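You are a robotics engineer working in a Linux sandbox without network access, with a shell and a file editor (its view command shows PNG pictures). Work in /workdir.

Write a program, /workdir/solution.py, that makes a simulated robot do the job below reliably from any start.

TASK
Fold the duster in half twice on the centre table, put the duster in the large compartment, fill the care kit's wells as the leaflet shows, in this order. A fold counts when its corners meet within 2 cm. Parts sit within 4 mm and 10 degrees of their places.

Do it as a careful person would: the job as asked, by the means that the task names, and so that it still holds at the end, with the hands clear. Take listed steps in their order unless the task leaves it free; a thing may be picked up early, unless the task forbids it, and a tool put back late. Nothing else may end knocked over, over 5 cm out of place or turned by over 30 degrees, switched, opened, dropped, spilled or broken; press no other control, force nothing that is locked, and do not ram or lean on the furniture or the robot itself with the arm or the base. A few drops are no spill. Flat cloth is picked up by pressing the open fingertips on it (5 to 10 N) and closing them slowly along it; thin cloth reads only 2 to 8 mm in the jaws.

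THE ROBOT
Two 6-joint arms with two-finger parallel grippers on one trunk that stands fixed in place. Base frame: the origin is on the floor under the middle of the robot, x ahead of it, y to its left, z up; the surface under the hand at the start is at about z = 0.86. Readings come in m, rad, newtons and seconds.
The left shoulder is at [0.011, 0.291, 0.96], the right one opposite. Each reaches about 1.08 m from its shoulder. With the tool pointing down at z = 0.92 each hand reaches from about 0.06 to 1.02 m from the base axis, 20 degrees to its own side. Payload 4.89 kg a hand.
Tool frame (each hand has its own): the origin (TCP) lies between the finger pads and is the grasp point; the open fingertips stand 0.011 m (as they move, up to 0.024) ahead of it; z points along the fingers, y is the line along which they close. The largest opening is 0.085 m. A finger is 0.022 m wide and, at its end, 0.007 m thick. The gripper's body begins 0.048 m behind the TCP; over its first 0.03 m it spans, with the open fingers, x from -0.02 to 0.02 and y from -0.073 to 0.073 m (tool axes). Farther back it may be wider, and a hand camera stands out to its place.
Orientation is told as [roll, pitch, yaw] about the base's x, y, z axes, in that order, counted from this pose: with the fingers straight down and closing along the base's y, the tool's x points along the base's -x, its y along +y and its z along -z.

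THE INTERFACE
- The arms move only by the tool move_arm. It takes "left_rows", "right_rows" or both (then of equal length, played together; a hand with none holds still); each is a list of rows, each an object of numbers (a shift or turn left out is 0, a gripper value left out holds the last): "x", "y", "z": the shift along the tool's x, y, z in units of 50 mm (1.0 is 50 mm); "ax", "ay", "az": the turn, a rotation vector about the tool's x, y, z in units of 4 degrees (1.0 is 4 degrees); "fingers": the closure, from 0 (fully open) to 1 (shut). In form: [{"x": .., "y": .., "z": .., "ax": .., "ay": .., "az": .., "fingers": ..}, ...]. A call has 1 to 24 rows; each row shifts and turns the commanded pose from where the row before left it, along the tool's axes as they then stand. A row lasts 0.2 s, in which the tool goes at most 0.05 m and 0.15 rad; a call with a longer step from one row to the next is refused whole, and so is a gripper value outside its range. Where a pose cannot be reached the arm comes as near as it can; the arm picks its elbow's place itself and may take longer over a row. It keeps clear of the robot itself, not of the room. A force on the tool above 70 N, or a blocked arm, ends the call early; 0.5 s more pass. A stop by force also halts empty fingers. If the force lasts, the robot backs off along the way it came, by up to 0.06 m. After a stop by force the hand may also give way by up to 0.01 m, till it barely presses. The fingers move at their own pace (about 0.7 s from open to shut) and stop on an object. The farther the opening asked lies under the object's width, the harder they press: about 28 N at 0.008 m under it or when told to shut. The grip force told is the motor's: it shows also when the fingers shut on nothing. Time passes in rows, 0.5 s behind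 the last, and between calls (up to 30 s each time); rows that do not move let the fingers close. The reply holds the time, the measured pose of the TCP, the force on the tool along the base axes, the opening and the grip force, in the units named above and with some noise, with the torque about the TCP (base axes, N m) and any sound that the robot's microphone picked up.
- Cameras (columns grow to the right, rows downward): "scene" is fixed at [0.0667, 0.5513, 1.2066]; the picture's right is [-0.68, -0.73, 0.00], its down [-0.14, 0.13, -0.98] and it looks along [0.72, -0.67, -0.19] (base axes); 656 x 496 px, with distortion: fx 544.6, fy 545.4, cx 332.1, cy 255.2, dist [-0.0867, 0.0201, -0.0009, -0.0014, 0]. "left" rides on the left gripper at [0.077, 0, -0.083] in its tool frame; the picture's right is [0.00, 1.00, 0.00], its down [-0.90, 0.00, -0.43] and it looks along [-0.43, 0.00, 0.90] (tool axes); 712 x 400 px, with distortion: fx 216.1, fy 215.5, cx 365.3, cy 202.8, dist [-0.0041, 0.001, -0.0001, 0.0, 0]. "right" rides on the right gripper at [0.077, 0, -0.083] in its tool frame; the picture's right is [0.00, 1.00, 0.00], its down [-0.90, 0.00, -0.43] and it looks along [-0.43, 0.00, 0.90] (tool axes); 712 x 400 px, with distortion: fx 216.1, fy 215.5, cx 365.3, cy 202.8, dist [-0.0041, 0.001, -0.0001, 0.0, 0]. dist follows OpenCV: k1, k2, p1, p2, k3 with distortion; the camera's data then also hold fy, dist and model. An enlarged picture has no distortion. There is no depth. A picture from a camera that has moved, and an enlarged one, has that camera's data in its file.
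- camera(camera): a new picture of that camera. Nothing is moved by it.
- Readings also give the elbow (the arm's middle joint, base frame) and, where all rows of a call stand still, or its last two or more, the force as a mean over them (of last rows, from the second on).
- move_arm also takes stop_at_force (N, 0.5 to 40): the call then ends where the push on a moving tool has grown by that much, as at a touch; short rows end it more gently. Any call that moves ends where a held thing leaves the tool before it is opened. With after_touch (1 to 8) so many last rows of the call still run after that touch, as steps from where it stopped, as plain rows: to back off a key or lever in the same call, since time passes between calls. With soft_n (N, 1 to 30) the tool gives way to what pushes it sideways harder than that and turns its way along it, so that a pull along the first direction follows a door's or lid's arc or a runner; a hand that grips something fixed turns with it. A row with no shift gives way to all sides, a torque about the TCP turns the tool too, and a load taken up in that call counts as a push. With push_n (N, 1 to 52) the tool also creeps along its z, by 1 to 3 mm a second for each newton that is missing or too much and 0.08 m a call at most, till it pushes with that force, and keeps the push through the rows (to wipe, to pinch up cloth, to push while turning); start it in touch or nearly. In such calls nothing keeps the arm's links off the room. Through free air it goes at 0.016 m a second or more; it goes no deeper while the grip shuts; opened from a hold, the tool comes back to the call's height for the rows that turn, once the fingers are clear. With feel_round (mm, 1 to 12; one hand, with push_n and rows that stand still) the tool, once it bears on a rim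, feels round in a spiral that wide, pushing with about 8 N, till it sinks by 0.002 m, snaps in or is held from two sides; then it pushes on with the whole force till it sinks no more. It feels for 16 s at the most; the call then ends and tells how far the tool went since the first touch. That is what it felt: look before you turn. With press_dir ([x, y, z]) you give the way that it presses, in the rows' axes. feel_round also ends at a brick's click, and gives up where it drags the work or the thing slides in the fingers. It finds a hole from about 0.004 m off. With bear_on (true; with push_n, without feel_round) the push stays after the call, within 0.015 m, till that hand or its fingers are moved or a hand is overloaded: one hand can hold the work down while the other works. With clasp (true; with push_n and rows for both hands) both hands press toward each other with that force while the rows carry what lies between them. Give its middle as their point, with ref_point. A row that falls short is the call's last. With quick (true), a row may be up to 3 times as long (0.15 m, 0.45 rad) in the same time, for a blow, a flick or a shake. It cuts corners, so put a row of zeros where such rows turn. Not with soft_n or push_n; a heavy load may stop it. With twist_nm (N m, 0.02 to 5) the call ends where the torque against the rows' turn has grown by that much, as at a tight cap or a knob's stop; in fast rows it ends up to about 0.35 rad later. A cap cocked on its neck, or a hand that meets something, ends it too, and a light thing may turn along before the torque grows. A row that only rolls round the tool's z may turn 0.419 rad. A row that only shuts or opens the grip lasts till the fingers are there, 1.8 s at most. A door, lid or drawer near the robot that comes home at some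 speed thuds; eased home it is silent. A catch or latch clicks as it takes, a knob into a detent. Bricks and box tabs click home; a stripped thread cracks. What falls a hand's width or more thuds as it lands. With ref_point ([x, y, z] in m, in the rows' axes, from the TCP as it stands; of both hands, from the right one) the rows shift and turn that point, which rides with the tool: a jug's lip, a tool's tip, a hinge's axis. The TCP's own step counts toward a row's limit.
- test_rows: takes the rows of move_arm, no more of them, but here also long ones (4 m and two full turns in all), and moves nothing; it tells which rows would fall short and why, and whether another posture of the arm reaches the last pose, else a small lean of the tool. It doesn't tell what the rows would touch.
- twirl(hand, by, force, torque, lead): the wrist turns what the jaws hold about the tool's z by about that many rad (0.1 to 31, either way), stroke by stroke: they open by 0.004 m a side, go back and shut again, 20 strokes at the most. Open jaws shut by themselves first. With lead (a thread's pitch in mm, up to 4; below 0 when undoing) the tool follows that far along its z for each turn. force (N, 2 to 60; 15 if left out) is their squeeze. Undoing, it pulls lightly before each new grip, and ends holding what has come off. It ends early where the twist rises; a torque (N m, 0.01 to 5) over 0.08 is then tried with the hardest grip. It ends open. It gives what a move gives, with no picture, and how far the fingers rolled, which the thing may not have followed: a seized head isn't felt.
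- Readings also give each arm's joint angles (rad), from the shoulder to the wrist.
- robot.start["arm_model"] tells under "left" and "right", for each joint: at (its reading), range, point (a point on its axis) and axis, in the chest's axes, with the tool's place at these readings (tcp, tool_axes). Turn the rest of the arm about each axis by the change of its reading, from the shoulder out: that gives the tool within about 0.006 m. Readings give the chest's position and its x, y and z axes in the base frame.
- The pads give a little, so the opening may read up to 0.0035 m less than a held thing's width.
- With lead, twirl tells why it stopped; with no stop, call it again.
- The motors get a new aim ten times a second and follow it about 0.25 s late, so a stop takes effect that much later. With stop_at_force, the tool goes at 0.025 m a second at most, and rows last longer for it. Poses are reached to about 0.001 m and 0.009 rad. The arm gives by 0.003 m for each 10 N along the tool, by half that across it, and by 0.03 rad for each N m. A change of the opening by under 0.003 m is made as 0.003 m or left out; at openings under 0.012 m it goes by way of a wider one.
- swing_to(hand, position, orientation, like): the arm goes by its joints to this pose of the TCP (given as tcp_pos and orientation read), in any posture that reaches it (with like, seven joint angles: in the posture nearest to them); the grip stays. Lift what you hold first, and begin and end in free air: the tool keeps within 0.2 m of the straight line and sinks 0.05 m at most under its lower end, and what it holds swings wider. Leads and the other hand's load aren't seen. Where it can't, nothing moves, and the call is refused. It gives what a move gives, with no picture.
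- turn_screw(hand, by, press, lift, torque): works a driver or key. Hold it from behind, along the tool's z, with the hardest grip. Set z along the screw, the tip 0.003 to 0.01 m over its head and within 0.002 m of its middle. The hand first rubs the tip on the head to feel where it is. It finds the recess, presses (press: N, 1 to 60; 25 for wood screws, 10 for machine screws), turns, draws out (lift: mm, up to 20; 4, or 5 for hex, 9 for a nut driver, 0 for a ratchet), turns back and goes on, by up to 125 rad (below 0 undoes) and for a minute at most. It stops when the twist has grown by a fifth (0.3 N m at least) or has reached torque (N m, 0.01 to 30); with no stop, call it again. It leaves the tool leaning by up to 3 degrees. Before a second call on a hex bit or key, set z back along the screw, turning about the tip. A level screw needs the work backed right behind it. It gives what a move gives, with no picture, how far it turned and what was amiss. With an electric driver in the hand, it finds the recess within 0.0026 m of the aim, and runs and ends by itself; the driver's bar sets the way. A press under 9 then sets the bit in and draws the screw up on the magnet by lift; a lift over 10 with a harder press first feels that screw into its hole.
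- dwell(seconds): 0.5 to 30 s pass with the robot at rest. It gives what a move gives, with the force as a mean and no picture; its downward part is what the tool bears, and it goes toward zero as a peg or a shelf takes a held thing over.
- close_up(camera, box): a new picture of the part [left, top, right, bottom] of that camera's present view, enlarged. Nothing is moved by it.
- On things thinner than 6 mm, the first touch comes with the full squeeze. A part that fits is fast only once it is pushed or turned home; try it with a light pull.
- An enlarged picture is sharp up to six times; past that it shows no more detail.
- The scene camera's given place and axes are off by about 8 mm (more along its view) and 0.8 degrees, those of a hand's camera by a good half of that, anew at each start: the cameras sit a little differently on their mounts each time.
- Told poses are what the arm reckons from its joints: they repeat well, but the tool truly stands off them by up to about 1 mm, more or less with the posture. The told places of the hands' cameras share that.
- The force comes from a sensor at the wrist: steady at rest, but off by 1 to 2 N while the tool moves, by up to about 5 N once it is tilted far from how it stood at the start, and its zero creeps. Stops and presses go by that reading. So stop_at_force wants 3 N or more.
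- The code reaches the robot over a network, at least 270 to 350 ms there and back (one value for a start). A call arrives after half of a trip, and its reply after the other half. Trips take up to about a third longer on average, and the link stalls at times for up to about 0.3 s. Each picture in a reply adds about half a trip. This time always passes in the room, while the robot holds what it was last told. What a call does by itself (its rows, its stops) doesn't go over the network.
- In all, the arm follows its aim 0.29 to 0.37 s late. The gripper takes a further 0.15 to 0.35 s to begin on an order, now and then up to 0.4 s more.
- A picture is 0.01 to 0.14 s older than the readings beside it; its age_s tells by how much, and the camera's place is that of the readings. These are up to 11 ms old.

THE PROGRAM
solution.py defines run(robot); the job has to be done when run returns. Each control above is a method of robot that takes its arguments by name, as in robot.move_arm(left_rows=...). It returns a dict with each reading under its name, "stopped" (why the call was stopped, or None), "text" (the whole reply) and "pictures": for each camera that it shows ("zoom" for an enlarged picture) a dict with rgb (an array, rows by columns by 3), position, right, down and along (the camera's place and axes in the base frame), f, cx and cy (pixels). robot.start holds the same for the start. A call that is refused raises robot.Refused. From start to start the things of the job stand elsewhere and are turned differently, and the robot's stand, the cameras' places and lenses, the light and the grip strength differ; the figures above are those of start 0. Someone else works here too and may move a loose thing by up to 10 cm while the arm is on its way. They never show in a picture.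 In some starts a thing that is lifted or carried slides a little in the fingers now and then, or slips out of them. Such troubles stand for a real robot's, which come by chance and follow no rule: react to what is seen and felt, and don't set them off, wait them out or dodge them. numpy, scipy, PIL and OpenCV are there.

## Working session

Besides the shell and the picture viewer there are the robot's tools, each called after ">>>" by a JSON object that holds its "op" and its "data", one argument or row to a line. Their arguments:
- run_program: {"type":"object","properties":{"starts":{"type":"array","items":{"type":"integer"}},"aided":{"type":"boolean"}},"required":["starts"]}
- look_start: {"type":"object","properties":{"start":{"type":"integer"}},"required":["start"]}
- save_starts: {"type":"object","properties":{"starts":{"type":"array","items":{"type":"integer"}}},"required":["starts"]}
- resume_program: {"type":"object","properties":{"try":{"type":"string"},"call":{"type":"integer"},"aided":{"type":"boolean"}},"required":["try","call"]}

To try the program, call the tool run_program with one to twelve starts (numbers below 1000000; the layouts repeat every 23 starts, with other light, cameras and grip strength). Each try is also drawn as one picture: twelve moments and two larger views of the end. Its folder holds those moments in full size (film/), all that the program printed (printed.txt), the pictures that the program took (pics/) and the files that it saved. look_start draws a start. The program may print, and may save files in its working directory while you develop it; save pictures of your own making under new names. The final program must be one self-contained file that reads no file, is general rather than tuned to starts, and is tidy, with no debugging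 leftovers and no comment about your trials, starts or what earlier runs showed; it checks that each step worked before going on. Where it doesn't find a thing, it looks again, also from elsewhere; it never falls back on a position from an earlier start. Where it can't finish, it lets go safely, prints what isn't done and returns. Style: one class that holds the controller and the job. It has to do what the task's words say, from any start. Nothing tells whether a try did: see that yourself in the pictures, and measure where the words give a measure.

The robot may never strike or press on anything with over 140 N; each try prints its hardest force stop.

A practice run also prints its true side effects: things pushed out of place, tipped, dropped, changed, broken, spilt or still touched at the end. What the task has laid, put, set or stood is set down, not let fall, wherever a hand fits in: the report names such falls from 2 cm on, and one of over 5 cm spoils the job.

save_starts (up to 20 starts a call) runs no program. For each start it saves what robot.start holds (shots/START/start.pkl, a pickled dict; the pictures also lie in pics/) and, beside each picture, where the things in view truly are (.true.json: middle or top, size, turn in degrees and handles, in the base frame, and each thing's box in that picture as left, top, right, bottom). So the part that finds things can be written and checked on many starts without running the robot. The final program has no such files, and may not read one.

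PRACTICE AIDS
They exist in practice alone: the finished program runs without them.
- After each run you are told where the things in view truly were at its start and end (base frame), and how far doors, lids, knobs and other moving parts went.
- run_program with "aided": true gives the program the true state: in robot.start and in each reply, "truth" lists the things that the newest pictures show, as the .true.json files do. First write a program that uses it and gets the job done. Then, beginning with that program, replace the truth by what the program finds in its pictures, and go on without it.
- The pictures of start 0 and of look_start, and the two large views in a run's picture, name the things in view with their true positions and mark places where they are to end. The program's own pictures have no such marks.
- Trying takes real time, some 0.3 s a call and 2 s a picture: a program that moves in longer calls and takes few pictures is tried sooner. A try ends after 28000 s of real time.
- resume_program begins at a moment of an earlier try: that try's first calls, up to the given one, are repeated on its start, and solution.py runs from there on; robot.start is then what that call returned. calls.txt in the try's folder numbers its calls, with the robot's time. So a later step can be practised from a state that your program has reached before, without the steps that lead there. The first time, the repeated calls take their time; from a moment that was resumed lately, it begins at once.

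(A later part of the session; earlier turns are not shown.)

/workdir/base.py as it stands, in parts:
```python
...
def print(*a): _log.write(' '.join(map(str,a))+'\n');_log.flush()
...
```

>>> {"op": "run_program", "data": {
  "starts": [137,138,139,140,141,142,143,144,145,146,147,148],
  "aided": false
}}

```text
start 137: the program ran to its end; ended at 1344 s after 727 calls; force stops 0; side effects: none; picture: runs/049_start137/film.png
truly, at the start (base frame, m): duster middle [0.689, 0.229, 0.882], its own corners [[0.721, 0.125, 0.861], [0.739, 0.201, 0.861], [0.677, 0.34, 0.861], [0.655, 0.15, 0.861]], 19% lying open; centre table top [1.015, 0.15, 0.86], turned 90.0 degrees; large compartment top [0.779, -0.111, 0.875], turned -90.0 degrees; polish bottle middle [0.606, 0.039, 0.92], turned 9.0 degrees; fret oil bottle middle [0.616, -0.032, 0.911], turned 80.0 degrees; dusting brush middle [0.633, 0.093, 0.871], turned 0.0 degrees; guitar slide middle [0.584, -0.276, 0.889], turned 45.0 degrees; bridge pin tube middle [0.599, -0.231, 0.895], turned 122.0 degrees; lube stick middle [0.574, -0.079, 0.869], turned -90.0 degrees; pick tin middle [0.58, -0.356, 0.882], turned -134.0 degrees; wax pot middle [0.706, -0.372, 0.888], turned 166.0 degrees; packing work board middle [0.745, -0.17, 0.865], turned -90.0 degrees; care kit case middle [0.779, -0.17, 0.883], turned -90.0 degrees
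truly, at the end (base frame, m): duster middle [0.776, -0.113, 0.879], its own corners [[0.706, -0.183, 0.885], [0.706, -0.183, 0.883], [0.7, -0.181, 0.88], [0.708, -0.184, 0.876]], 26% lying open; centre table top [1.015, 0.15, 0.86], turned 90.0 degrees; large compartment top [0.779, -0.112, 0.875], turned -90.0 degrees; polish bottle middle [0.85, -0.247, 0.925], turned 19.0 degrees; fret oil bottle middle [0.851, -0.302, 0.916], turned 60.0 degrees; dusting brush middle [0.804, -0.246, 0.911], turned -82.0 degrees; guitar slide middle [0.803, -0.302, 0.904], turned -25.0 degrees; bridge pin tube middle [0.755, -0.247, 0.9], turned 122.0 degrees; lube stick middle [0.755, -0.303, 0.898], turned -34.0 degrees; pick tin middle [0.707, -0.248, 0.892], turned -96.0 degrees; wax pot middle [0.707, -0.304, 0.893], turned 166.0 degrees
truly, parts that move: gummed tape dispenser lever turns from 0 (shut) to 40 (open) degrees: -0 at the start, -0 to -0 on the way, -0 at the end; guitar high e string slides from 0 (shut) to 4 (open) mm: -0 at the start, -0 to -0 on the way, -0 at the end
Done.

start 138: the program ran to its end; ended at 965 s after 544 calls; force stops 0; side effects: none; picture: runs/049_start138/film.png
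truly, at the start (base frame, m): duster middle [0.785, 0.208, 0.88], its own corners [[0.81, 0.099, 0.861], [0.827, 0.204, 0.861], [0.791, 0.311, 0.861], [0.749, 0.122, 0.868]], 21% lying open; centre table top [1.015, 0.1, 0.86], turned 90.0 degrees; large compartment top [0.779, -0.161, 0.875], turned -90.0 degrees; polish bottle middle [0.607, -0.033, 0.92], turned 64.0 degrees; fret oil bottle middle [0.626, -0.224, 0.911], turned 81.0 degrees; dusting brush middle [0.584, -0.189, 0.896], turned 15.0 degrees; guitar slide middle [0.687, 0.051, 0.872], turned 0.0 degrees; bridge pin tube middle [0.629, -0.179, 0.895], turned 129.0 degrees; lube stick middle [0.574, -0.296, 0.869], turned 86.0 degrees; pick tin middle [0.633, -0.353, 0.887], turned -90.0 degrees; wax pot middle [0.606, -0.437, 0.888], turned -54.0 degrees; packing work board middle [0.745, -0.22, 0.865], turned -90.0 degrees; care kit case middle [0.779, -0.22, 0.883], turned -90.0 degrees
truly, at the end (base frame, m): duster middle [0.775, -0.163, 0.879], its own corners [[0.702, -0.235, 0.876], [0.712, -0.233, 0.886], [0.706, -0.232, 0.882], [0.705, -0.232, 0.88]], 26% lying open; centre table top [1.015, 0.1, 0.86], turned 90.0 degrees; large compartment top [0.779, -0.161, 0.875], turned -90.0 degrees; polish bottle middle [0.85, -0.296, 0.925], turned -3.0 degrees; fret oil bottle middle [0.851, -0.353, 0.916], turned 41.0 degrees; dusting brush middle [0.802, -0.295, 0.911], turned 11.0 degrees; guitar slide middle [0.803, -0.353, 0.904], turned 24.0 degrees; bridge pin tube middle [0.755, -0.297, 0.9], turned 119.0 degrees; lube stick middle [0.754, -0.352, 0.898], turned 148.0 degrees; pick tin middle [0.706, -0.296, 0.892], turned -120.0 degrees; wax pot middle [0.706, -0.352, 0.893],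 turned -43.0 degrees; packing work board middle [0.745, -0.22, 0.865], turned -90.0 degrees
truly, parts that move: gummed tape dispenser lever turns from 0 (shut) to 40 (open) degrees: -0 at the start, -0 to -0 on the way, -0 at the end; guitar high e string slides from 0 (shut) to 4 (open) mm: -0 at the start, -0 to -0 on the way, -0 at the end
Done.

start 139: the program ran to its end; ended at 1189 s after 624 calls; force stops 0; side effects: none; picture: runs/049_start139/film.png
truly, at the start (base frame, m): duster middle [0.804, 0.312, 0.881], its own corners [[0.822, 0.203, 0.861], [0.844, 0.301, 0.861], [0.805, 0.427, 0.861], [0.772, 0.229, 0.878]], 21% lying open; centre table top [1.115, 0.15, 0.86], turned 90.0 degrees; large compartment top [0.879, -0.111, 0.875], turned -90.0 degrees; polish bottle middle [0.716, -0.038, 0.92], turned -173.0 degrees; fret oil bottle middle [0.788, 0.098, 0.873], turned 1.0 degrees; dusting brush middle [0.712, -0.09, 0.906], turned -180.0 degrees; guitar slide middle [0.707, -0.165, 0.899], turned 19.0 degrees; bridge pin tube middle [0.739, -0.255, 0.895], turned -163.0 degrees; lube stick middle [0.662, -0.124, 0.869], turned 92.0 degrees; pick tin middle [0.681, -0.344, 0.882], turned 60.0 degrees; wax pot middle [0.749, -0.421, 0.875], turned -177.0 degrees
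truly, at the end (base frame, m): duster middle [0.875, -0.112, 0.879], its own corners [[0.801, -0.179, 0.877], [0.809, -0.184, 0.882], [0.808, -0.181, 0.883], [0.806, -0.183, 0.876]], 26% lying open; centre table top [1.115, 0.15, 0.86], turned 90.0 degrees; large compartment top [0.879, -0.111, 0.875], turned -90.0 degrees; polish bottle middle [0.95, -0.246, 0.925], turned 127.0 degrees; fret oil bottle middle [0.95, -0.302, 0.916], turned 66.0 degrees; dusting brush middle [0.902, -0.246, 0.911], turned 170.0 degrees; guitar slide middle [0.904, -0.301, 0.904], turned 9.0 degrees; bridge pin tube middle [0.854, -0.245, 0.9], turned -163.0 degrees; lube stick middle [0.854, -0.302, 0.898], turned 128.0 degrees; pick tin middle [0.806, -0.246, 0.892], turned 97.0 degrees; wax pot middle [0.807, -0.301, 0.893], turned -11.0 degrees
truly, parts that move: gummed tape dispenser lever turns from 0 (shut) to 40 (open) degrees: -0 at the start, -0 to -0 on the way, -0 at the end
Done.

start 140: the program ran to its end; ended at 1025 s after 577 calls; force stops 0; side effects: none; picture: runs/049_start140/film.png
truly, at the start (base frame, m): duster middle [0.811, 0.141, 0.88], its own corners [[0.809, 0.024, 0.861], [0.847, 0.121, 0.861], [0.81, 0.247, 0.861], [0.766, 0.063, 0.869]], 20% lying open; centre table top [1.065, 0.05, 0.86], turned 90.0 degrees; large compartment top [0.829, -0.211, 0.875], turned -90.0 degrees; polish bottle middle [0.667, -0.4, 0.92], turned 157.0 degrees; fret oil bottle middle [0.634, -0.15, 0.901], turned -123.0 degrees; dusting brush middle [0.683, -0.189, 0.906], turned -90.0 degrees; guitar slide middle [0.673, -0.009, 0.872], turned 0.0 degrees; bridge pin tube middle [0.697, -0.265, 0.895], turned 178.0 degrees;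 lube stick middle [0.658, -0.247, 0.893], turned 98.0 degrees; pick tin middle [0.738, -0.532, 0.878], turned -173.0 degrees; wax pot middle [0.67, -0.528, 0.875], turned 3.0 degrees; care kit case middle [0.829, -0.27, 0.883], turned -90.0 degrees; packing work board middle [0.795, -0.27, 0.865], turned -90.0 degrees
truly, at the end (base frame, m): duster middle [0.825, -0.213, 0.879], its own corners [[0.756, -0.285, 0.881], [0.76, -0.284, 0.887], [0.757, -0.286, 0.883], [0.755, -0.283, 0.882]], 26% lying open; centre table top [1.065, 0.05, 0.86], turned 90.0 degrees; large compartment top [0.829, -0.211, 0.875], turned -90.0 degrees; polish bottle middle [0.9, -0.346, 0.925], turned 137.0 degrees; fret oil bottle middle [0.901, -0.403, 0.916], turned -142.0 degrees; dusting brush middle [0.853, -0.347, 0.911], turned -100.0 degrees; guitar slide middle [0.852, -0.402, 0.904], turned -155.0 degrees; bridge pin tube middle [0.804, -0.346, 0.9], turned 169.0 degrees; lube stick middle [0.805, -0.401, 0.898], turned 88.0 degrees; pick tin middle [0.756, -0.347, 0.892], turned -46.0 degrees; wax pot middle [0.757, -0.402, 0.893], turned 69.0 degrees
truly, parts that move: gummed tape dispenser lever turns from 0 (shut) to 40 (open) degrees: -0 at the start, -0 to -0 on the way, -0 at the end; guitar high e tuning peg turns from -360 (shut) to 360 (open) degrees: 0 at the start, 0 to 0 on the way, 0 at the end
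Done.

start 141: the program ran to its end; ended at 1416 s after 651 calls; force stops 0; side effects: none; picture: runs/049_start141/film.png
truly, at the start (base frame, m): duster middle [0.721, 0.187, 0.88], its own corners [[0.745, 0.076, 0.861], [0.758, 0.176, 0.861], [0.703, 0.295, 0.861], [0.69, 0.108, 0.866]], 20% lying open; centre table top [1.015, 0.1, 0.86], turned 90.0 degrees; large compartment top [0.779, -0.161, 0.875], turned -90.0 degrees; polish bottle middle [0.634, -0.091, 0.92], turned -128.0 degrees; fret oil bottle middle [0.583, -0.156, 0.901], turned -32.0 degrees; dusting brush middle [0.648, -0.257, 0.906], turned 173.0 degrees; guitar slide middle [0.689, -0.01, 0.899], turned 139.0 degrees; bridge pin tube middle [0.615, -0.371, 0.895], turned -116.0 degrees; lube stick middle [0.71, -0.454, 0.883], turned -13.0 degrees; pick tin middle [0.628, -0.308, 0.887], turned 108.0 degrees; wax pot middle [0.556, -0.406, 0.875], turned -93.0 degrees; packing work board middle [0.745, -0.22, 0.865], turned -90.0 degrees; care kit case middle [0.779, -0.22, 0.883], turned -90.0 degrees
truly, at the end (base frame, m): duster middle [0.774, -0.161, 0.88], its own corners [[0.702, -0.23, 0.884], [0.709, -0.233, 0.881], [0.701, -0.228, 0.88], [0.701, -0.227, 0.881]], 26% lying open; centre table top [1.015, 0.1, 0.86], turned 90.0 degrees; large compartment top [0.779, -0.16, 0.875], turned -90.0 degrees; polish bottle middle [0.85, -0.294, 0.925], turned -177.0 degrees; fret oil bottle middle [0.851, -0.35, 0.916], turned -42.0 degrees; dusting brush middle [0.803, -0.295, 0.911], turned 152.0 degrees; guitar slide middle [0.804, -0.35, 0.904], turned 119.0 degrees; bridge pin tube middle [0.755, -0.294, 0.9], turned -105.0 degrees; lube stick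 middle [0.756, -0.351, 0.898], turned -3.0 degrees; pick tin middle [0.706, -0.295, 0.892], turned 68.0 degrees; wax pot middle [0.707, -0.35, 0.893], turned -56.0 degrees; packing work board middle [0.745, -0.22, 0.865], turned -90.0 degrees
truly, parts that move: gummed tape dispenser lever turns from 0 (shut) to 40 (open) degrees: -0 at the start, -0 to -0 on the way, -0 at the end; guitar g tuning peg turns from -360 (shut) to 360 (open) degrees: 0 at the start, 0 to 0 on the way, 0 at the end; guitar b tuning peg turns from -360 (shut) to 360 (open) degrees: 0 at the start, 0 to 0 on the way, 0 at the end; guitar high e string slides from 0 (shut) to 4 (open) mm: -0 at the start, -0 to -0 on the way, -0 at the end
Done.

start 142: the program ran to its end; ended at 905 s after 475 calls; force stops 0; side effects: none; picture: runs/049_start142/film.png
truly, at the start (base frame, m): duster middle [0.703, 0.336, 0.882], its own corners [[0.735, 0.224, 0.861], [0.737, 0.336, 0.861], [0.687, 0.45, 0.861], [0.682, 0.276, 0.877]], 18% lying open; centre table top [1.015, 0.2, 0.86], turned 90.0 degrees; large compartment top [0.779, -0.061, 0.875], turned -90.0 degrees; polish bottle middle [0.618, -0.189, 0.92], turned 168.0 degrees; fret oil bottle middle [0.642, 0.043, 0.911], turned -139.0 degrees; dusting brush middle [0.633, -0.039, 0.906], turned -90.0 degrees; guitar slide middle [0.633, -0.093, 0.899], turned -90.0 degrees; bridge pin tube middle [0.584, -0.041, 0.885], turned -100.0 degrees; lube stick middle [0.586, -0.137, 0.883], turned -4.0 degrees; pick tin middle [0.603, -0.332, 0.887], turned -68.0 degrees; wax pot middle [0.643, -0.138, 0.888], turned -98.0 degrees; packing work board middle [0.745, -0.12, 0.865], turned -90.0 degrees; care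 kit case middle [0.779, -0.12, 0.883], turned -90.0 degrees
truly, at the end (base frame, m): duster middle [0.773, -0.064, 0.879], its own corners [[0.703, -0.137, 0.876], [0.703, -0.135, 0.878], [0.701, -0.134, 0.882], [0.708, -0.13, 0.883]], 27% lying open; centre table top [1.015, 0.2, 0.86], turned 90.0 degrees; large compartment top [0.779, -0.061, 0.875], turned -90.0 degrees; polish bottle middle [0.85, -0.197, 0.925], turned -172.0 degrees; fret oil bottle middle [0.851, -0.252, 0.916], turned -159.0 degrees; dusting brush middle [0.803, -0.196, 0.911], turned -110.0 degrees; guitar slide middle [0.802, -0.252, 0.904], turned -40.0 degrees; bridge pin tube middle [0.755, -0.197, 0.9], turned -110.0 degrees; lube stick middle [0.755, -0.253, 0.898], turned -13.0 degrees; pick tin middle [0.706, -0.197, 0.892], turned -28.0 degrees; wax pot middle [0.707, -0.253, 0.893], turned -108.0 degrees
truly, parts that move: guitar b tuning peg turns from -360 (shut) to 360 (open) degrees: 0 at the start, 0 to 0 on the way, 0 at the end; guitar g tuning peg turns from -360 (shut) to 360 (open) degrees: 0 at the start, 0 to 0 on the way, 0 at the end; guitar high e string slides from 0 (shut) to 4 (open) mm: -0 at the start, -0 to -0 on the way, -0 at the end
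Done.

start 143: the program ran to its end; ended at 969 s after 543 calls; force stops 0; side effects: none; picture: runs/049_start143/film.png
truly, at the start (base frame, m): duster middle [0.758, 0.214, 0.881], its own corners [[0.78, 0.102, 0.861], [0.783, 0.223, 0.861], [0.742, 0.324, 0.861], [0.747, 0.164, 0.88]], 17% lying open; centre table top [1.015, 0.1, 0.86], turned 90.0 degrees; large compartment top [0.779, -0.161, 0.875], turned -90.0 degrees; polish bottle middle [0.686, -0.009, 0.92], turned -48.0 degrees; fret oil bottle middle [0.602, -0.101, 0.911], turned -40.0 degrees; dusting brush middle [0.645, -0.146, 0.906], turned -169.0 degrees; guitar slide middle [0.605, -0.189, 0.899], turned -22.0 degrees; bridge pin tube middle [0.568, -0.273, 0.871], turned -90.0 degrees; lube stick middle [0.69, -0.411, 0.893], turned 40.0 degrees; pick tin middle [0.633, -0.353, 0.887], turned -90.0 degrees; wax pot middle [0.636, -0.48, 0.875], turned -4.0 degrees; care kit case middle [0.779, -0.22, 0.883], turned -90.0 degrees; packing work board middle [0.745, -0.22, 0.865], turned -90.0 degrees
truly, at the end (base frame, m): duster middle [0.778, -0.159, 0.879], its own corners [[0.708, -0.231, 0.876], [0.705, -0.222, 0.878], [0.705, -0.228, 0.878], [0.707, -0.227, 0.88]], 27% lying open; centre table top [1.015, 0.1, 0.86], turned 90.0 degrees; large compartment top [0.779, -0.161, 0.875], turned -90.0 degrees; polish bottle middle [0.85, -0.295, 0.925], turned -108.0 degrees; fret oil bottle middle [0.85, -0.351, 0.916], turned -40.0 degrees; dusting brush middle [0.802, -0.295, 0.911], turned -179.0 degrees; guitar slide middle [0.802, -0.352, 0.904], turned -33.0 degrees; bridge pin tube middle [0.754, -0.295, 0.9], turned -145.0 degrees; lube stick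 middle [0.755, -0.353, 0.898], turned 39.0 degrees; pick tin middle [0.707, -0.295, 0.892], turned -120.0 degrees; wax pot middle [0.706, -0.351, 0.893], turned 168.0 degrees; packing work board middle [0.745, -0.22, 0.865], turned -90.0 degrees
truly, parts that move: gummed tape dispenser lever turns from 0 (shut) to 40 (open) degrees: -0 at the start, -0 to -0 on the way, -0 at the end; guitar g tuning peg turns from -360 (shut) to 360 (open) degrees: 0 at the start, 0 to 0 on the way, 0 at the end; guitar high e string slides from 0 (shut) to 4 (open) mm: -0 at the start, -0 to -0 on the way, -0 at the end
Done.

start 144: the program ran to its end; ended at 1102 s after 632 calls; force stops 0; side effects: none; picture: runs/049_start144/film.png
truly, at the start (base frame, m): duster middle [0.714, 0.224, 0.882], its own corners [[0.764, 0.128, 0.861], [0.762, 0.239, 0.861], [0.674, 0.313, 0.861], [0.706, 0.146, 0.862]], 21% lying open; centre table top [1.015, 0.1, 0.86], turned 90.0 degrees; large compartment top [0.779, -0.161, 0.875], turned -90.0 degrees; polish bottle middle [0.668, 0.07, 0.877], turned 0.0 degrees; fret oil bottle middle [0.731, -0.022, 0.911], turned 151.0 degrees; dusting brush middle [0.63, -0.081, 0.906], turned -19.0 degrees; guitar slide middle [0.697, -0.431, 0.899], turned 61.0 degrees; bridge pin tube middle [0.563, -0.162, 0.871], turned -96.0 degrees; lube stick middle [0.588, -0.114, 0.883], turned 127.0 degrees; pick tin middle [0.564, -0.355, 0.878], turned -91.0 degrees; wax pot middle [0.554, -0.23, 0.875], turned 96.0 degrees; packing work board middle [0.745, -0.22, 0.865], turned -90.0 degrees; care kit case middle [0.779, -0.22, 0.883], turned -90.0 degrees
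truly, at the end (base frame, m): duster middle [0.771, -0.161, 0.88], its own corners [[0.696, -0.23, 0.88], [0.704, -0.227, 0.889], [0.702, -0.231, 0.882], [0.696, -0.225, 0.88]], 26% lying open; centre table top [1.015, 0.1, 0.86], turned 90.0 degrees; large compartment top [0.779, -0.161, 0.875], turned -90.0 degrees; polish bottle middle [0.85, -0.296, 0.925], turned -176.0 degrees; fret oil bottle middle [0.851, -0.352, 0.916], turned 130.0 degrees; dusting brush middle [0.803, -0.295, 0.911], turned -39.0 degrees; guitar slide middle [0.803, -0.352, 0.904], turned 72.0 degrees; bridge pin tube middle [0.754, -0.296, 0.9], turned -57.0 degrees; lube stick middle [0.755, -0.352, 0.898], turned 118.0 degrees; pick tin middle [0.706, -0.296, 0.892], turned -131.0 degrees; wax pot middle [0.707, -0.352, 0.893], turned 79.0 degrees; packing work board middle [0.745, -0.22, 0.865], turned -90.0 degrees
truly, parts that move: gummed tape dispenser lever turns from 0 (shut) to 40 (open) degrees: -0 at the start, -0 to -0 on the way, -0 at the end; guitar high e string slides from 0 (shut) to 4 (open) mm: -0 at the start, -0 to -0 on the way, -0 at the end
Done.

start 145: the program ran to its end; ended at 1091 s after 539 calls; force stops 0; side effects: none; picture: runs/049_start145/film.png
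truly, at the start (base frame, m): duster middle [0.884, 0.284, 0.883], its own corners [[0.87, 0.176, 0.861], [0.928, 0.256, 0.861], [0.911, 0.379, 0.861], [0.819, 0.235, 0.861]], 18% lying open; centre table top [1.115, 0.15, 0.86], turned 90.0 degrees; large compartment top [0.879, -0.111, 0.875], turned -90.0 degrees; polish bottle middle [0.733, 0.026, 0.92], turned -90.0 degrees; fret oil bottle middle [0.681, -0.196, 0.901], turned -124.0 degrees; dusting brush middle [0.711, -0.076, 0.906], turned 20.0 degrees; guitar slide middle [0.729, -0.309, 0.899], turned 88.0 degrees; bridge pin tube middle [0.719, -0.034, 0.895], turned 0.0 degrees; lube stick middle [0.775, -0.382, 0.893], turned 38.0 degrees; pick tin middle [0.733, -0.26, 0.887], turned -114.0 degrees; wax pot middle [0.679, -0.363, 0.875], turned -92.0 degrees; packing work board middle [0.845, -0.17, 0.865], turned -90.0 degrees; care kit case middle [0.879, -0.17, 0.883], turned -90.0 degrees
truly, at the end (base frame, m): duster middle [0.876, -0.114, 0.879], its own corners [[0.804, -0.186, 0.877], [0.802, -0.183, 0.883], [0.804, -0.183, 0.885], [0.806, -0.181, 0.886]], 27% lying open; centre table top [1.115, 0.15, 0.86], turned 90.0 degrees; large compartment top [0.879, -0.111, 0.875], turned -90.0 degrees; polish bottle middle [0.95, -0.247, 0.925], turned -110.0 degrees; fret oil bottle middle [0.951, -0.303, 0.916], turned -134.0 degrees; dusting brush middle [0.903, -0.246, 0.911], turned -20.0 degrees; guitar slide middle [0.903, -0.303, 0.904], turned 38.0 degrees; bridge pin tube middle [0.854, -0.247, 0.9], turned -19.0 degrees; lube stick middle [0.854, -0.302, 0.898], turned 48.0 degrees; pick tin middle [0.806, -0.246, 0.892], turned -74.0 degrees; wax pot middle [0.806, -0.302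, 0.893], turned -79.0 degrees
truly, parts that move: gummed tape dispenser lever turns from 0 (shut) to 40 (open) degrees: -0 at the start, -0 to -0 on the way, -0 at the end
Done.

start 146: the program ran to its end; ended at 1080 s after 585 calls; force stops 0; side effects: none; picture: runs/049_start146/film.png
truly, at the start (base frame, m): duster middle [0.721, 0.331, 0.88], its own corners [[0.688, 0.223, 0.861], [0.762, 0.314, 0.861], [0.784, 0.413, 0.861], [0.663, 0.271, 0.864]], 22% lying open; centre table top [1.015, 0.15, 0.86], turned 90.0 degrees; large compartment top [0.779, -0.111, 0.875], turned -90.0 degrees; polish bottle middle [0.697, 0.048, 0.92], turned 96.0 degrees; fret oil bottle middle [0.584, 0.096, 0.873], turned 15.0 degrees; dusting brush middle [0.622, -0.28, 0.906], turned -141.0 degrees; guitar slide middle [0.609, -0.136, 0.899], turned 117.0 degrees; bridge pin tube middle [0.641, -0.057, 0.895], turned 34.0 degrees; lube stick middle [0.648, -0.331, 0.893], turned -7.0 degrees; pick tin middle [0.689, -0.424, 0.878], turned 2.0 degrees; wax pot middle [0.625, -0.388, 0.888], turned -2.0 degrees; packing work board middle [0.745, -0.17, 0.865], turned -90.0 degrees; care kit case middle [0.779, -0.17, 0.883], turned -90.0 degrees
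truly, at the end (base frame, m): duster middle [0.773, -0.113, 0.879], its own corners [[0.701, -0.184, 0.876], [0.705, -0.186, 0.883], [0.702, -0.184, 0.88], [0.702, -0.181, 0.878]], 26% lying open; centre table top [1.015, 0.15, 0.86], turned 90.0 degrees; large compartment top [0.779, -0.111, 0.875], turned -90.0 degrees; polish bottle middle [0.85, -0.246, 0.925], turned 115.0 degrees; fret oil bottle middle [0.851, -0.301, 0.916], turned -112.0 degrees; dusting brush middle [0.803, -0.246, 0.911], turned -141.0 degrees; guitar slide middle [0.803, -0.301, 0.904], turned 106.0 degrees; bridge pin tube middle [0.754, -0.245, 0.9], turned 14.0 degrees; lube stick middle [0.756, -0.302, 0.898], turned -7.0 degrees; pick tin middle [0.707, -0.245, 0.892], turned 118.0 degrees; wax pot middle [0.707, -0.301, 0.893], turned 8.0 degrees
truly, parts that move: gummed tape dispenser lever turns from 0 (shut) to 40 (open) degrees: -0 at the start, -0 to -0 on the way, -0 at the end; guitar high e string slides from 0 (shut) to 4 (open) mm: -0 at the start, -0 to -0 on the way, -0 at the end
Done.

start 147: the program ran to its end; ended at 1195 s after 679 calls; force stops 0; side effects: none; picture: runs/049_start147/film.png
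truly, at the start (base frame, m): duster middle [0.776, 0.135, 0.88], its own corners [[0.8, 0.026, 0.861], [0.82, 0.114, 0.861], [0.766, 0.247, 0.861], [0.725, 0.057, 0.866]], 20% lying open; centre table top [1.015, 0.05, 0.86], turned 90.0 degrees; large compartment top [0.779, -0.211, 0.875], turned -90.0 degrees; polish bottle middle [0.681, 0.02, 0.877], turned 178.0 degrees; fret oil bottle middle [0.598, -0.391, 0.911], turned 26.0 degrees; dusting brush middle [0.634, -0.097, 0.906], turned -39.0 degrees; guitar slide middle [0.726, -0.066, 0.899], turned -161.0 degrees; bridge pin tube middle [0.716, -0.471, 0.895], turned -100.0 degrees; lube stick middle [0.568, -0.201, 0.869], turned 97.0 degrees; pick tin middle [0.581, -0.322, 0.882], turned 74.0 degrees; wax pot middle [0.674, -0.53, 0.875], turned 2.0 degrees; packing work board middle [0.745, -0.27, 0.865], turned -90.0 degrees; care kit case middle [0.779, -0.27, 0.883], turned -90.0 degrees
truly, at the end (base frame, m): duster middle [0.774, -0.212, 0.88], its own corners [[0.7, -0.277, 0.879], [0.706, -0.282, 0.882], [0.707, -0.283, 0.884], [0.704, -0.283, 0.877]], 26% lying open; centre table top [1.015, 0.05, 0.86], turned 90.0 degrees; large compartment top [0.778, -0.211, 0.875], turned -90.0 degrees; polish bottle middle [0.85, -0.346, 0.925], turned 78.0 degrees; fret oil bottle middle [0.85, -0.401, 0.916], turned 26.0 degrees; dusting brush middle [0.803, -0.346, 0.911], turned -59.0 degrees; guitar slide middle [0.803, -0.401, 0.904], turned 169.0 degrees; bridge pin tube middle [0.754, -0.346, 0.9], turned -90.0 degrees; lube stick middle [0.754, -0.402, 0.898], turned 69.0 degrees; pick tin middle [0.705, -0.346, 0.892], turned 35.0 degrees; wax pot middle [0.707, -0.402, 0.893], turned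 78.0 degrees; packing work board middle [0.745, -0.27, 0.865], turned -90.0 degrees; care kit case middle [0.778, -0.27, 0.883], turned -90.0 degrees
truly, parts that move: gummed tape dispenser lever turns from 0 (shut) to 40 (open) degrees: -0 at the start, -0 to -0 on the way, -0 at the end; guitar high e string slides from 0 (shut) to 4 (open) mm: -0 at the start, -0 to -0 on the way, -0 at the end
Done.

start 148: the program ran to its end; ended at 1331 s after 677 calls; force stops 0; side effects: none; picture: runs/049_start148/film.png
truly, at the start (base frame, m): duster middle [0.768, 0.151, 0.88], its own corners [[0.771, 0.037, 0.861], [0.812, 0.131, 0.861], [0.779, 0.264, 0.861], [0.719, 0.065, 0.87]], 23% lying open; centre table top [1.015, 0.0, 0.86], turned 90.0 degrees; large compartment top [0.779, -0.261, 0.875], turned -90.0 degrees; polish bottle middle [0.65, -0.117, 0.92], turned 81.0 degrees; fret oil bottle middle [0.618, -0.353, 0.911], turned 161.0 degrees; dusting brush middle [0.633, -0.239, 0.906], turned -90.0 degrees; guitar slide middle [0.729, -0.122, 0.899], turned -103.0 degrees; bridge pin tube middle [0.586, -0.266, 0.885], turned 97.0 degrees; lube stick middle [0.602, -0.426, 0.893], turned 24.0 degrees; pick tin middle [0.707, -0.53, 0.887], turned 145.0 degrees; wax pot middle [0.636, -0.577, 0.875], turned 6.0 degrees; packing work board middle [0.745, -0.32, 0.865], turned -90.0 degrees; care kit case middle [0.779, -0.32, 0.883], turned -90.0 degrees
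truly, at the end (base frame, m): duster middle [0.777, -0.257, 0.879], its own corners [[0.706, -0.33, 0.876], [0.71, -0.322, 0.891], [0.709, -0.329, 0.881], [0.705, -0.328, 0.879]], 26% lying open; centre table top [1.015, 0.0, 0.86], turned 90.0 degrees; large compartment top [0.779, -0.261, 0.875], turned -90.0 degrees; polish bottle middle [0.85, -0.395, 0.925], turned 42.0 degrees; fret oil bottle middle [0.85, -0.451, 0.916], turned 160.0 degrees; dusting brush middle [0.803, -0.395, 0.911], turned -100.0 degrees; guitar slide middle [0.804, -0.451, 0.904], turned -32.0 degrees; bridge pin tube middle [0.755, -0.395, 0.9], turned 88.0 degrees; lube stick middle [0.755, -0.451, 0.898], turned 24.0 degrees; pick tin middle [0.707, -0.396, 0.892], turned 125.0 degrees; wax pot middle [0.708, -0.451, 0.893], turned 69.0 degrees; packing work board middle [0.745, -0.32, 0.865], turned -90.0 degrees; care kit case middle [0.779, -0.32, 0.883], turned -90.0 degrees
truly, parts that move: gummed tape dispenser lever turns from 0 (shut) to 40 (open) degrees: -0 at the start, -0 to -0 on the way, -0 at the end; guitar g tuning peg turns from -360 (shut) to 360 (open) degrees: 0 at the start, 0 to 0 on the way, 0 at the end; guitar b tuning peg turns from -360 (shut) to 360 (open) degrees: 0 at the start, 0 to 0 on the way, 0 at the end; guitar high e string slides from 0 (shut) to 4 (open) mm: -0 at the start, -0 to -0 on the way, -0 at the end
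Done.
```

```bash
cd /workdir && cat gp.py && python3 gp.py <<'EOF'
137 [[0.706, -0.183, 0.885], [0.706, -0.183, 0.883], [0.7, -0.181, 0.88], [0.708, -0.184, 0.876]]
138 [[0.702, -0.235, 0.876], [0.712, -0.233, 0.886], [0.706, -0.232, 0.882], [0.705, -0.232, 0.88]]
139 [[0.801, -0.179, 0.877], [0.809, -0.184, 0.882], [0.808, -0.181, 0.883], [0.806, -0.183, 0.876]]
140 [[0.756, -0.285, 0.881], [0.76, -0.284, 0.887], [0.757, -0.286, 0.883], [0.755, -0.283, 0.882]]
141 [[0.702, -0.23, 0.884], [0.709, -0.233, 0.881], [0.701, -0.228, 0.88], [0.701, -0.227, 0.881]]
142 [[0.703, -0.137, 0.876], [0.703, -0.135, 0.878], [0.701, -0.134, 0.882], [0.708, -0.13, 0.883]]
143 [[0.708, -0.231, 0.876], [0.705, -0.222, 0.878], [0.705, -0.228, 0.878], [0.707, -0.227, 0.88]]
144 [[0.696, -0.23, 0.88], [0.704, -0.227, 0.889], [0.702, -0.231, 0.882], [0.696, -0.225, 0.88]]
145 [[0.804, -0.186, 0.877], [0.802, -0.183, 0.883], [0.804, -0.183, 0.885], [0.806, -0.181, 0.886]]
146 [[0.701, -0.184, 0.876], [0.705, -0.186, 0.883], [0.702, -0.184, 0.88], [0.702, -0.181, 0.878]]
147 [[0.7, -0.277, 0.879], [0.706, -0.282, 0.882], [0.707, -0.283, 0.884], [0.704, -0.283, 0.877]]
148 [[0.706, -0.33, 0.876], [0.71, -0.322, 0.891], [0.709, -0.329, 0.881], [0.705, -0.328, 0.879]]
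EOF
ls runs/049_start137; for i in $(seq 137 148); do echo "== $i"; cat runs/049_start$i/printed.txt | tail -5; done
```

```text
import sys,numpy as np
for l in sys.stdin:
    n,r=l.split(None,1);C=np.array(eval(r))*1000;D=C[:,None]-C;print(n,'%.0f'%np.linalg.norm(D,axis=-1).max(),end='; ')
137 9; 138 14; 139 11; 140 7; 141 10; 142 11; 143 10; 144 12; 145 10; 146 8; 147 10; 148 17; calls.txt
film
film.png
pics
printed.txt
solution.py
== 137
Done.
== 138
Done.
== 139
Done.
== 140
Done.
== 141
Done.
== 142
Done.
== 143
Done.
== 144
Done.
== 145
Done.
== 146
Done.
== 147
Done.
== 148
Done.
```

```bash
cd /workdir && cat > tmp/pp.py <<'EOF'
import numpy as np
D = {
137:((0.779,-0.112),[[0.85,-0.247,0.925],[0.851,-0.302,0.916],[0.804,-0.246,0.911],[0.803,-0.302,0.904],[0.755,-0.247,0.9],[0.755,-0.303,0.898],[0.707,-0.248,0.892],[0.707,-0.304,0.893]]),
138:((0.779,-0.161),[[0.85,-0.296,0.925],[0.851,-0.353,0.916],[0.802,-0.295,0.911],[0.803,-0.353,0.904],[0.755,-0.297,0.9],[0.754,-0.352,0.898],[0.706,-0.296,0.892],[0.706,-0.352,0.893]]),
139:((0.879,-0.111),[[0.95,-0.246,0.925],[0.95,-0.302,0.916],[0.902,-0.246,0.911],[0.904,-0.301,0.904],[0.854,-0.245,0.9],[0.854,-0.302,0.898],[0.806,-0.246,0.892],[0.807,-0.301,0.893]]),
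140:((0.829,-0.211),[[0.9,-0.346,0.925],[0.901,-0.403,0.916],[0.853,-0.347,0.911],[0.852,-0.402,0.904],[0.804,-0.346,0.9],[0.805,-0.401,0.898],[0.756,-0.347,0.892],[0.757,-0.402,0.893]]),
141:((0.779,-0.160),[[0.85,-0.294,0.925],[0.851,-0.35,0.916],[0.803,-0.295,0.911],[0.804,-0.35,0.904],[0.755,-0.294,0.9],[0.756,-0.351,0.898],[0.706,-0.295,0.892],[0.707,-0.35,0.893]]),
142:((0.779,-0.061),[[0.85,-0.197,0.925],[0.851,-0.252,0.916],[0.803,-0.196,0.911],[0.802,-0.252,0.904],[0.755,-0.197,0.9],[0.755,-0.253,0.898],[0.706,-0.197,0.892],[0.707,-0.253,0.893]]),
143:((0.779,-0.161),[[0.85,-0.295,0.925],[0.85,-0.351,0.916],[0.802,-0.295,0.911],[0.802,-0.352,0.904],[0.754,-0.295,0.9],[0.755,-0.353,0.898],[0.707,-0.295,0.892],[0.706,-0.351,0.893]]),
144:((0.779,-0.161),[[0.85,-0.296,0.925],[0.851,-0.352,0.916],[0.803,-0.295,0.911],[0.803,-0.352,0.904],[0.754,-0.296,0.9],[0.755,-0.352,0.898],[0.706,-0.296,0.892],[0.707,-0.352,0.893]]),
145:((0.879,-0.111),[[0.95,-0.247,0.925],[0.951,-0.303,0.916],[0.903,-0.246,0.911],[0.903,-0.303,0.904],[0.854,-0.247,0.9],[0.854,-0.302,0.898],[0.806,-0.246,0.892],[0.806,-0.302,0.893]]),
146:((0.779,-0.111),[[0.85,-0.246,0.925],[0.851,-0.301,0.916],[0.803,-0.246,0.911],[0.803,-0.301,0.904],[0.754,-0.245,0.9],[0.756,-0.302,0.898],[0.707,-0.245,0.892],[0.707,-0.301,0.893]]),
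147:((0.778,-0.211),[[0.85,-0.346,0.925],[0.85,-0.401,0.916],[0.803,-0.346,0.911],[0.803,-0.401,0.904],[0.754,-0.346,0.9],[0.754,-0.402,0.898],[0.705,-0.346,0.892],[0.707,-0.402,0.893]]),
148:((0.779,-0.261),[[0.85,-0.395,0.925],[0.85,-0.451,0.916],[0.803,-0.395,0.911],[0.804,-0.451,0.904],[0.755,-0.395,0.9],[0.755,-0.451,0.898],[0.707,-0.396,0.892],[0.708,-0.451,0.893]]),
}
Z=[.925,.916,.911,.904,.9,.898,.892,.893]
X=[.072,.072,.024,.024,-.024,-.024,-.072,-.072]; Y=[-.135,-.191]*4
for k,(c,p) in D.items():
    w=np.c_[c[0]+np.array(X),c[1]+np.array(Y),Z]
    print(k, 'worst part offset mm', round(1000*np.linalg.norm(np.array(p)-w,axis=1).max(),1))
EOF
python3 tmp/pp.py
```

```text
137 worst part offset mm 1.4
138 worst part offset mm 1.4
139 worst part offset mm 1.4
140 worst part offset mm 1.4
141 worst part offset mm 1.4
142 worst part offset mm 1.4
143 worst part offset mm 1.4
144 worst part offset mm 1.0
145 worst part offset mm 1.4
146 worst part offset mm 1.4
147 worst part offset mm 1.4
148 worst part offset mm 1.4
```

View /workdir/runs/049_start148/film.png

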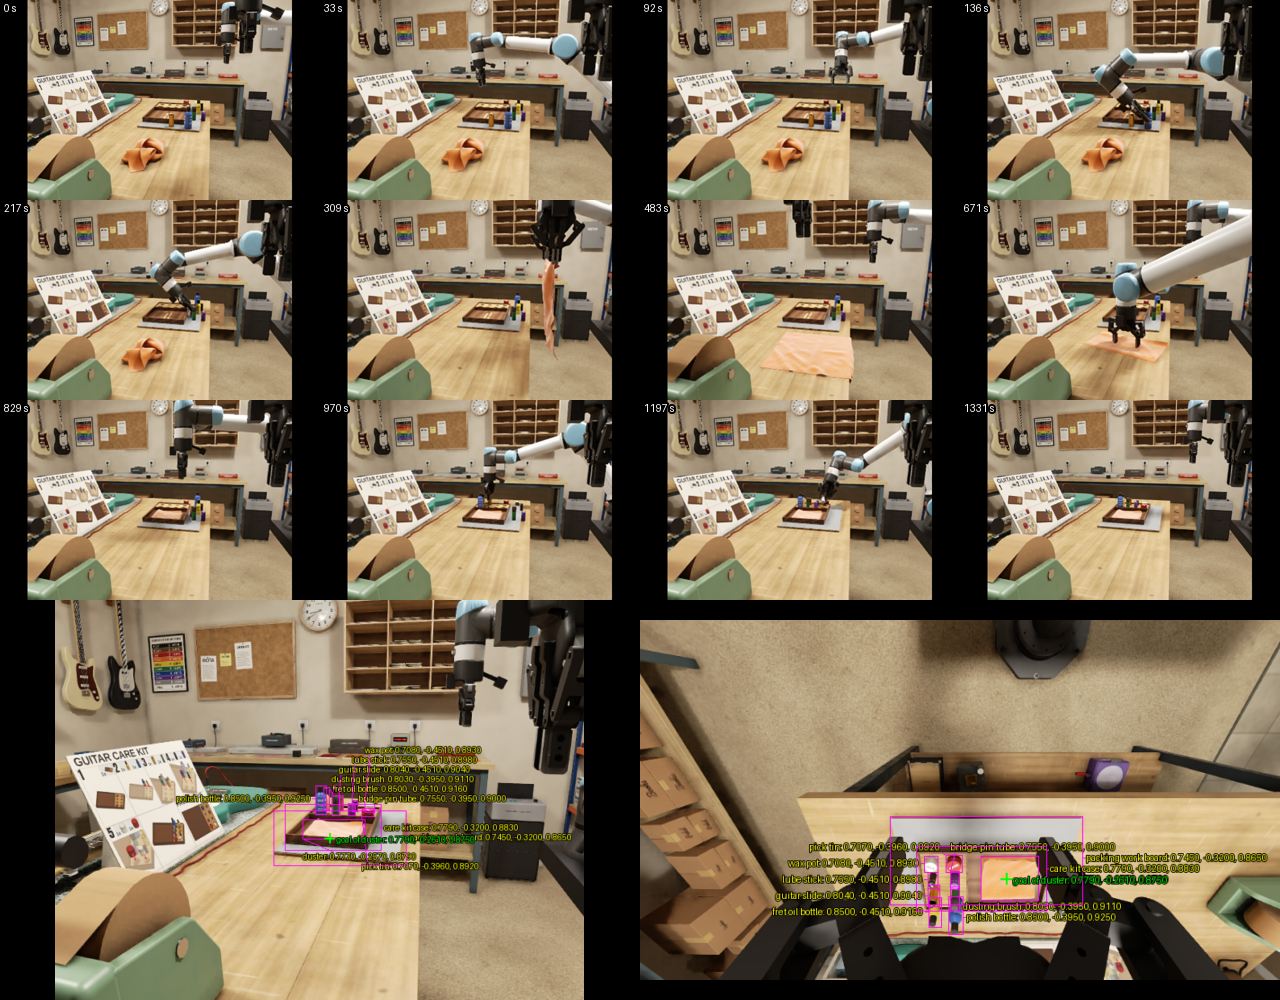

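```bash
cd /workdir && md5sum solution.py final_v4.py runs/049_start137/solution.py runs/049_start148/solution.py; head -8 runs/049_start137/calls.txt | cut -c1-220; for i in $(seq 137 148); do echo "== $i: $(grep -ciE 'left the|slip|thud|fell|leaves' runs/049_start$i/calls.txt)"; done; cat runs/049_start*/calls.txt | sed -E 's/[-0-9.]+//g' | sort | uniq -c | sort -rn | head -30 | cut -c1-200; ls runs/049_start137/pics | tail -12; ls runs/049_start137/film; cat pm4.py
```

```text
a0b4a60ae8bc21f5f7370cbb7249fca8  solution.py
a0b4a60ae8bc21f5f7370cbb7249fca8  final_v4.py
a0b4a60ae8bc21f5f7370cbb7249fca8  runs/049_start137/solution.py
a0b4a60ae8bc21f5f7370cbb7249fca8  runs/049_start148/solution.py
1 1.8 s move_arm
2 4.0 s move_arm
3 5.3 s dwell
4 5.7 s close_up
5 9.9 s move_arm
6 11.2 s dwell
7 11.6 s close_up
8 14.5 s move_arm
== 137: 0
== 138: 0
== 139: 0
== 140: 0
== 141: 0
== 142: 0
== 143: 0
== 144: 0
== 145: 0
== 146: 0
== 147: 0
== 148: 0
   4673   s move_arm
   1013   s camera
    908   s close_up
    659   s dwell
764_right.json
764_right.png
767_zoom.json
767_zoom.png
777_zoom.json
777_zoom.png
780_zoom.json
780_zoom.png
783_zoom.json
783_zoom.png
786_zoom.json
786_zoom.png
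00_0s.png
01_35s.png
02_94s.png
03_144s.png
04_203s.png
05_323s.png
06_451s.png
07_690s.png
08_808s.png
09_948s.png
10_1171s.png
11_1344s.png
# overview pictures (left camera, high) of an unaided run
import sys,cv2,glob,json,numpy as np
ims=[];cols=int(sys.argv[1]);W=int(sys.argv[2])
for run in sys.argv[3:]:
  for p in sorted(glob.glob('runs/%s/pics/*_zoom.json'%run)):
    j=json.load(open(p));pos=j.get('position') or j.get('pos')
    if pos[2]>1.27 and pos[1]>-0.05 and j['f']>330:
        im=cv2.imread(p[:-4]+'png')[:,120:560];im=cv2.resize(im,(W,W*398//440),interpolation=cv2.INTER_AREA)
        cv2.putText(im,run[9:]+' '+p.split('/')[-1][:3],(4,W*398//440-6),0,.5,(0,0,0),2);ims.append(im)
while len(ims)%cols:ims.append(0*ims[0])
cv2.imwrite('v/a.png',np.vstack([np.hstack(ims[i:i+cols]) for i in range(0,len(ims),cols)]))
```

```bash
cd /workdir && grep -nE '#|open\(|print\(|import |truth|pickle|sleep|^class ' solution.py | cut -c1-170; sed -n 1,30p solution.py; sed -n '/def run(self/,$p' solution.py | head -80
```

```text
2:import contextlib
3:import itertools
5:import cv2
6:import numpy as np
7:from scipy import ndimage
8:from scipy.optimize import least_squares
9:from scipy.spatial.transform import Rotation
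16:# Arms and grippers (m).
26:# Heights (m), and rectangles (near, far, right, left) measured from the middle of the case.
34:# The leaflet's parts in its order: the well's place in the case, the cylinders (radius, from, to, colour)
35:# that make up the part, and whether a lid's seam marks its top.
56:# The duster's side, and where it is pinched: how far beside a corner, how far within the hem and from what opening.
61:# To be clamped, a side juts over the table's edge and keeps a margin from the board; the fingers take it inset from its ends.
65:# The most that a dog-ear may cut off a corner to be smoothed, and the slit and the stroke of the jaws that do it.
68:# How far cloth lags behind sliding fingers, how much farther than it jutted out a hem lands, what a crease adds
69:# to a folded duster's size, by how much that size may be off, and its thickness.
72:# How far a corner may be from square as seen from afar and from close by, the most that the jaws read on one layer,
73:# and how many rounds of looking and handling the duster is given.
76:# The fingertips' way (ahead, up, lean) to lay the folded duster in the compartment, from the middle of its floor.
79:# Ranges of hue (degrees), saturation and brightness, with the grey board as white, and the step in tone
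80:# to be expected at a thing's edge; the most telling colours first.
94:class Trouble(Exception):
98:# Besides a step's own trouble, what is raised where a picture shows nothing to work on.
375:class CareKitJob:
404:    # ---- readings and plain motion ----
483:    # ---- arm model and clearances ----
601:    # ---- planned motion ----
669:    # ---- cameras ----
737:    # ---- finding the case ----
879:    # ---- finding the parts ----
1126:    # ---- handling the parts ----
1559:    # ---- seeing the duster ----
1738:    # ---- planning for two hands on the duster ----
1847:    # ---- handling the duster ----
2157:    # ---- the job ----
2180:                print("Broken off:", mishap)
2196:        print("Not done: " + "; ".join(undone) + "." if undone else "Done.")
"""Fold the duster twice, stow it in the care kit and fill the kit's wells."""
import contextlib
import itertools

import cv2
import numpy as np
from scipy import ndimage
from scipy.optimize import least_squares
from scipy.spatial.transform import Rotation

HANDS = ("right", "left")
UP = np.array([0.0, 0.0, 1.0])
TOOL_DOWN = np.diag([-1.0, 1.0, -1.0])
CORNERS = np.array(list(itertools.product((-1.0, 1.0), repeat=3)))

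# Arms and grippers (m).
SIDE = {"right": 1.0, "left": -1.0}
SHOULDER = {"right": np.array([0.06, -0.42, 0.96]), "left": np.array([0.06, 0.42, 0.96])}
UPPER_ARM, FOREARM, WRIST_ASIDE, WRIST_LINK, WRIST_TO_TCP = 0.425, 0.392, 0.134, 0.1, 0.242
STRETCH = 0.803
FULL_OPENING, EMPTY = 0.085, 0.0007
CAMERA_MOUNT = np.array([0.077, 0.0, -0.083])
CAMERA_AXES = np.array([[0.0, -0.903, -0.43], [1.0, 0.0, 0.0], [0.0, -0.43, 0.903]])
CLEAR_SIGHT = np.array([-0.15, 0.0, 0.989])

# Heights (m), and rectangles (near, far, right, left) measured from the middle of the case.
TABLE, BOARD, CASE_FLOOR, PLATE, RIM = 0.86, 0.87, 0.875, 0.89, 0.896
BOARD_SIZE = np.array([0.296, 0.444])
CASE_AREA = (-0.105, 0.105, -0.165, 0.165)
PLATE_AREA = (-0.1, 0.1, -0.16, -0.048)
```

```bash
cd /workdir && sed -n 2157,2200p solution.py; cat > tmp/endm.py <<'EOF'
import glob,cv2,numpy as np
ims=[]
for s in range(137,149):
    p=sorted(glob.glob(f'runs/049_start{s}/pics/*_zoom.png'))[-1]
    im=cv2.imread(p); h,w=im.shape[:2]
    im=cv2.resize(im,(600,int(600*h/w)),interpolation=cv2.INTER_AREA)
    im=cv2.copyMakeBorder(im,0,max(0,340-im.shape[0]),0,0,cv2.BORDER_CONSTANT)[:340]
    cv2.putText(im,str(s),(4,20),0,.7,(255,255,255),2); ims.append(im)
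cv2.imwrite('v/a.png',np.vstack([np.hstack(ims[i:i+3]) for i in range(0,12,3)]))
EOF
python3 tmp/endm.py
```

```text
    # ---- the job ----

    def learn_case(self):
        self.rest("left")
        self.find_case()
        self.rest("right")

    def learn_work_area(self):
        self.find_work_area()
        self.adjust_left_camera()
        self.measure_edge()
        self.rest("left")

    def withdraw(self):
        self.rest(*HANDS)

    def persist(self, step):
        """Does a step, and takes it up again with free hands if it breaks off; tells whether it came to its end."""
        for _ in range(4):
            try:
                step()
                return True
            except MISHAPS as mishap:
                print("Broken off:", mishap)
                with contextlib.suppress(*MISHAPS):
                    self.let_all_go()
                    self.withdraw()
        return False

    def work(self):
        """Does the steps in their order, as far as they go, and prints what is not done."""
        for step in (self.learn_case, self.learn_work_area, self.survey, self.clear_work_area,
                     self.fold_and_stow, self.fill_wells):
            if not self.persist(step):
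                break
        self.persist(self.withdraw)
        undone = ["the duster is not folded twice"] if self.folds < 2 else []
        undone += [] if self.stowed else ["the duster is not seen lying folded in the large compartment"]
        undone += [f"the {name} is not in its well" for name in PARTS if name not in self.seated]
        print("Not done: " + "; ".join(undone) + "." if undone else "Done.")


def run(robot):
    CareKitJob(robot).work()
```

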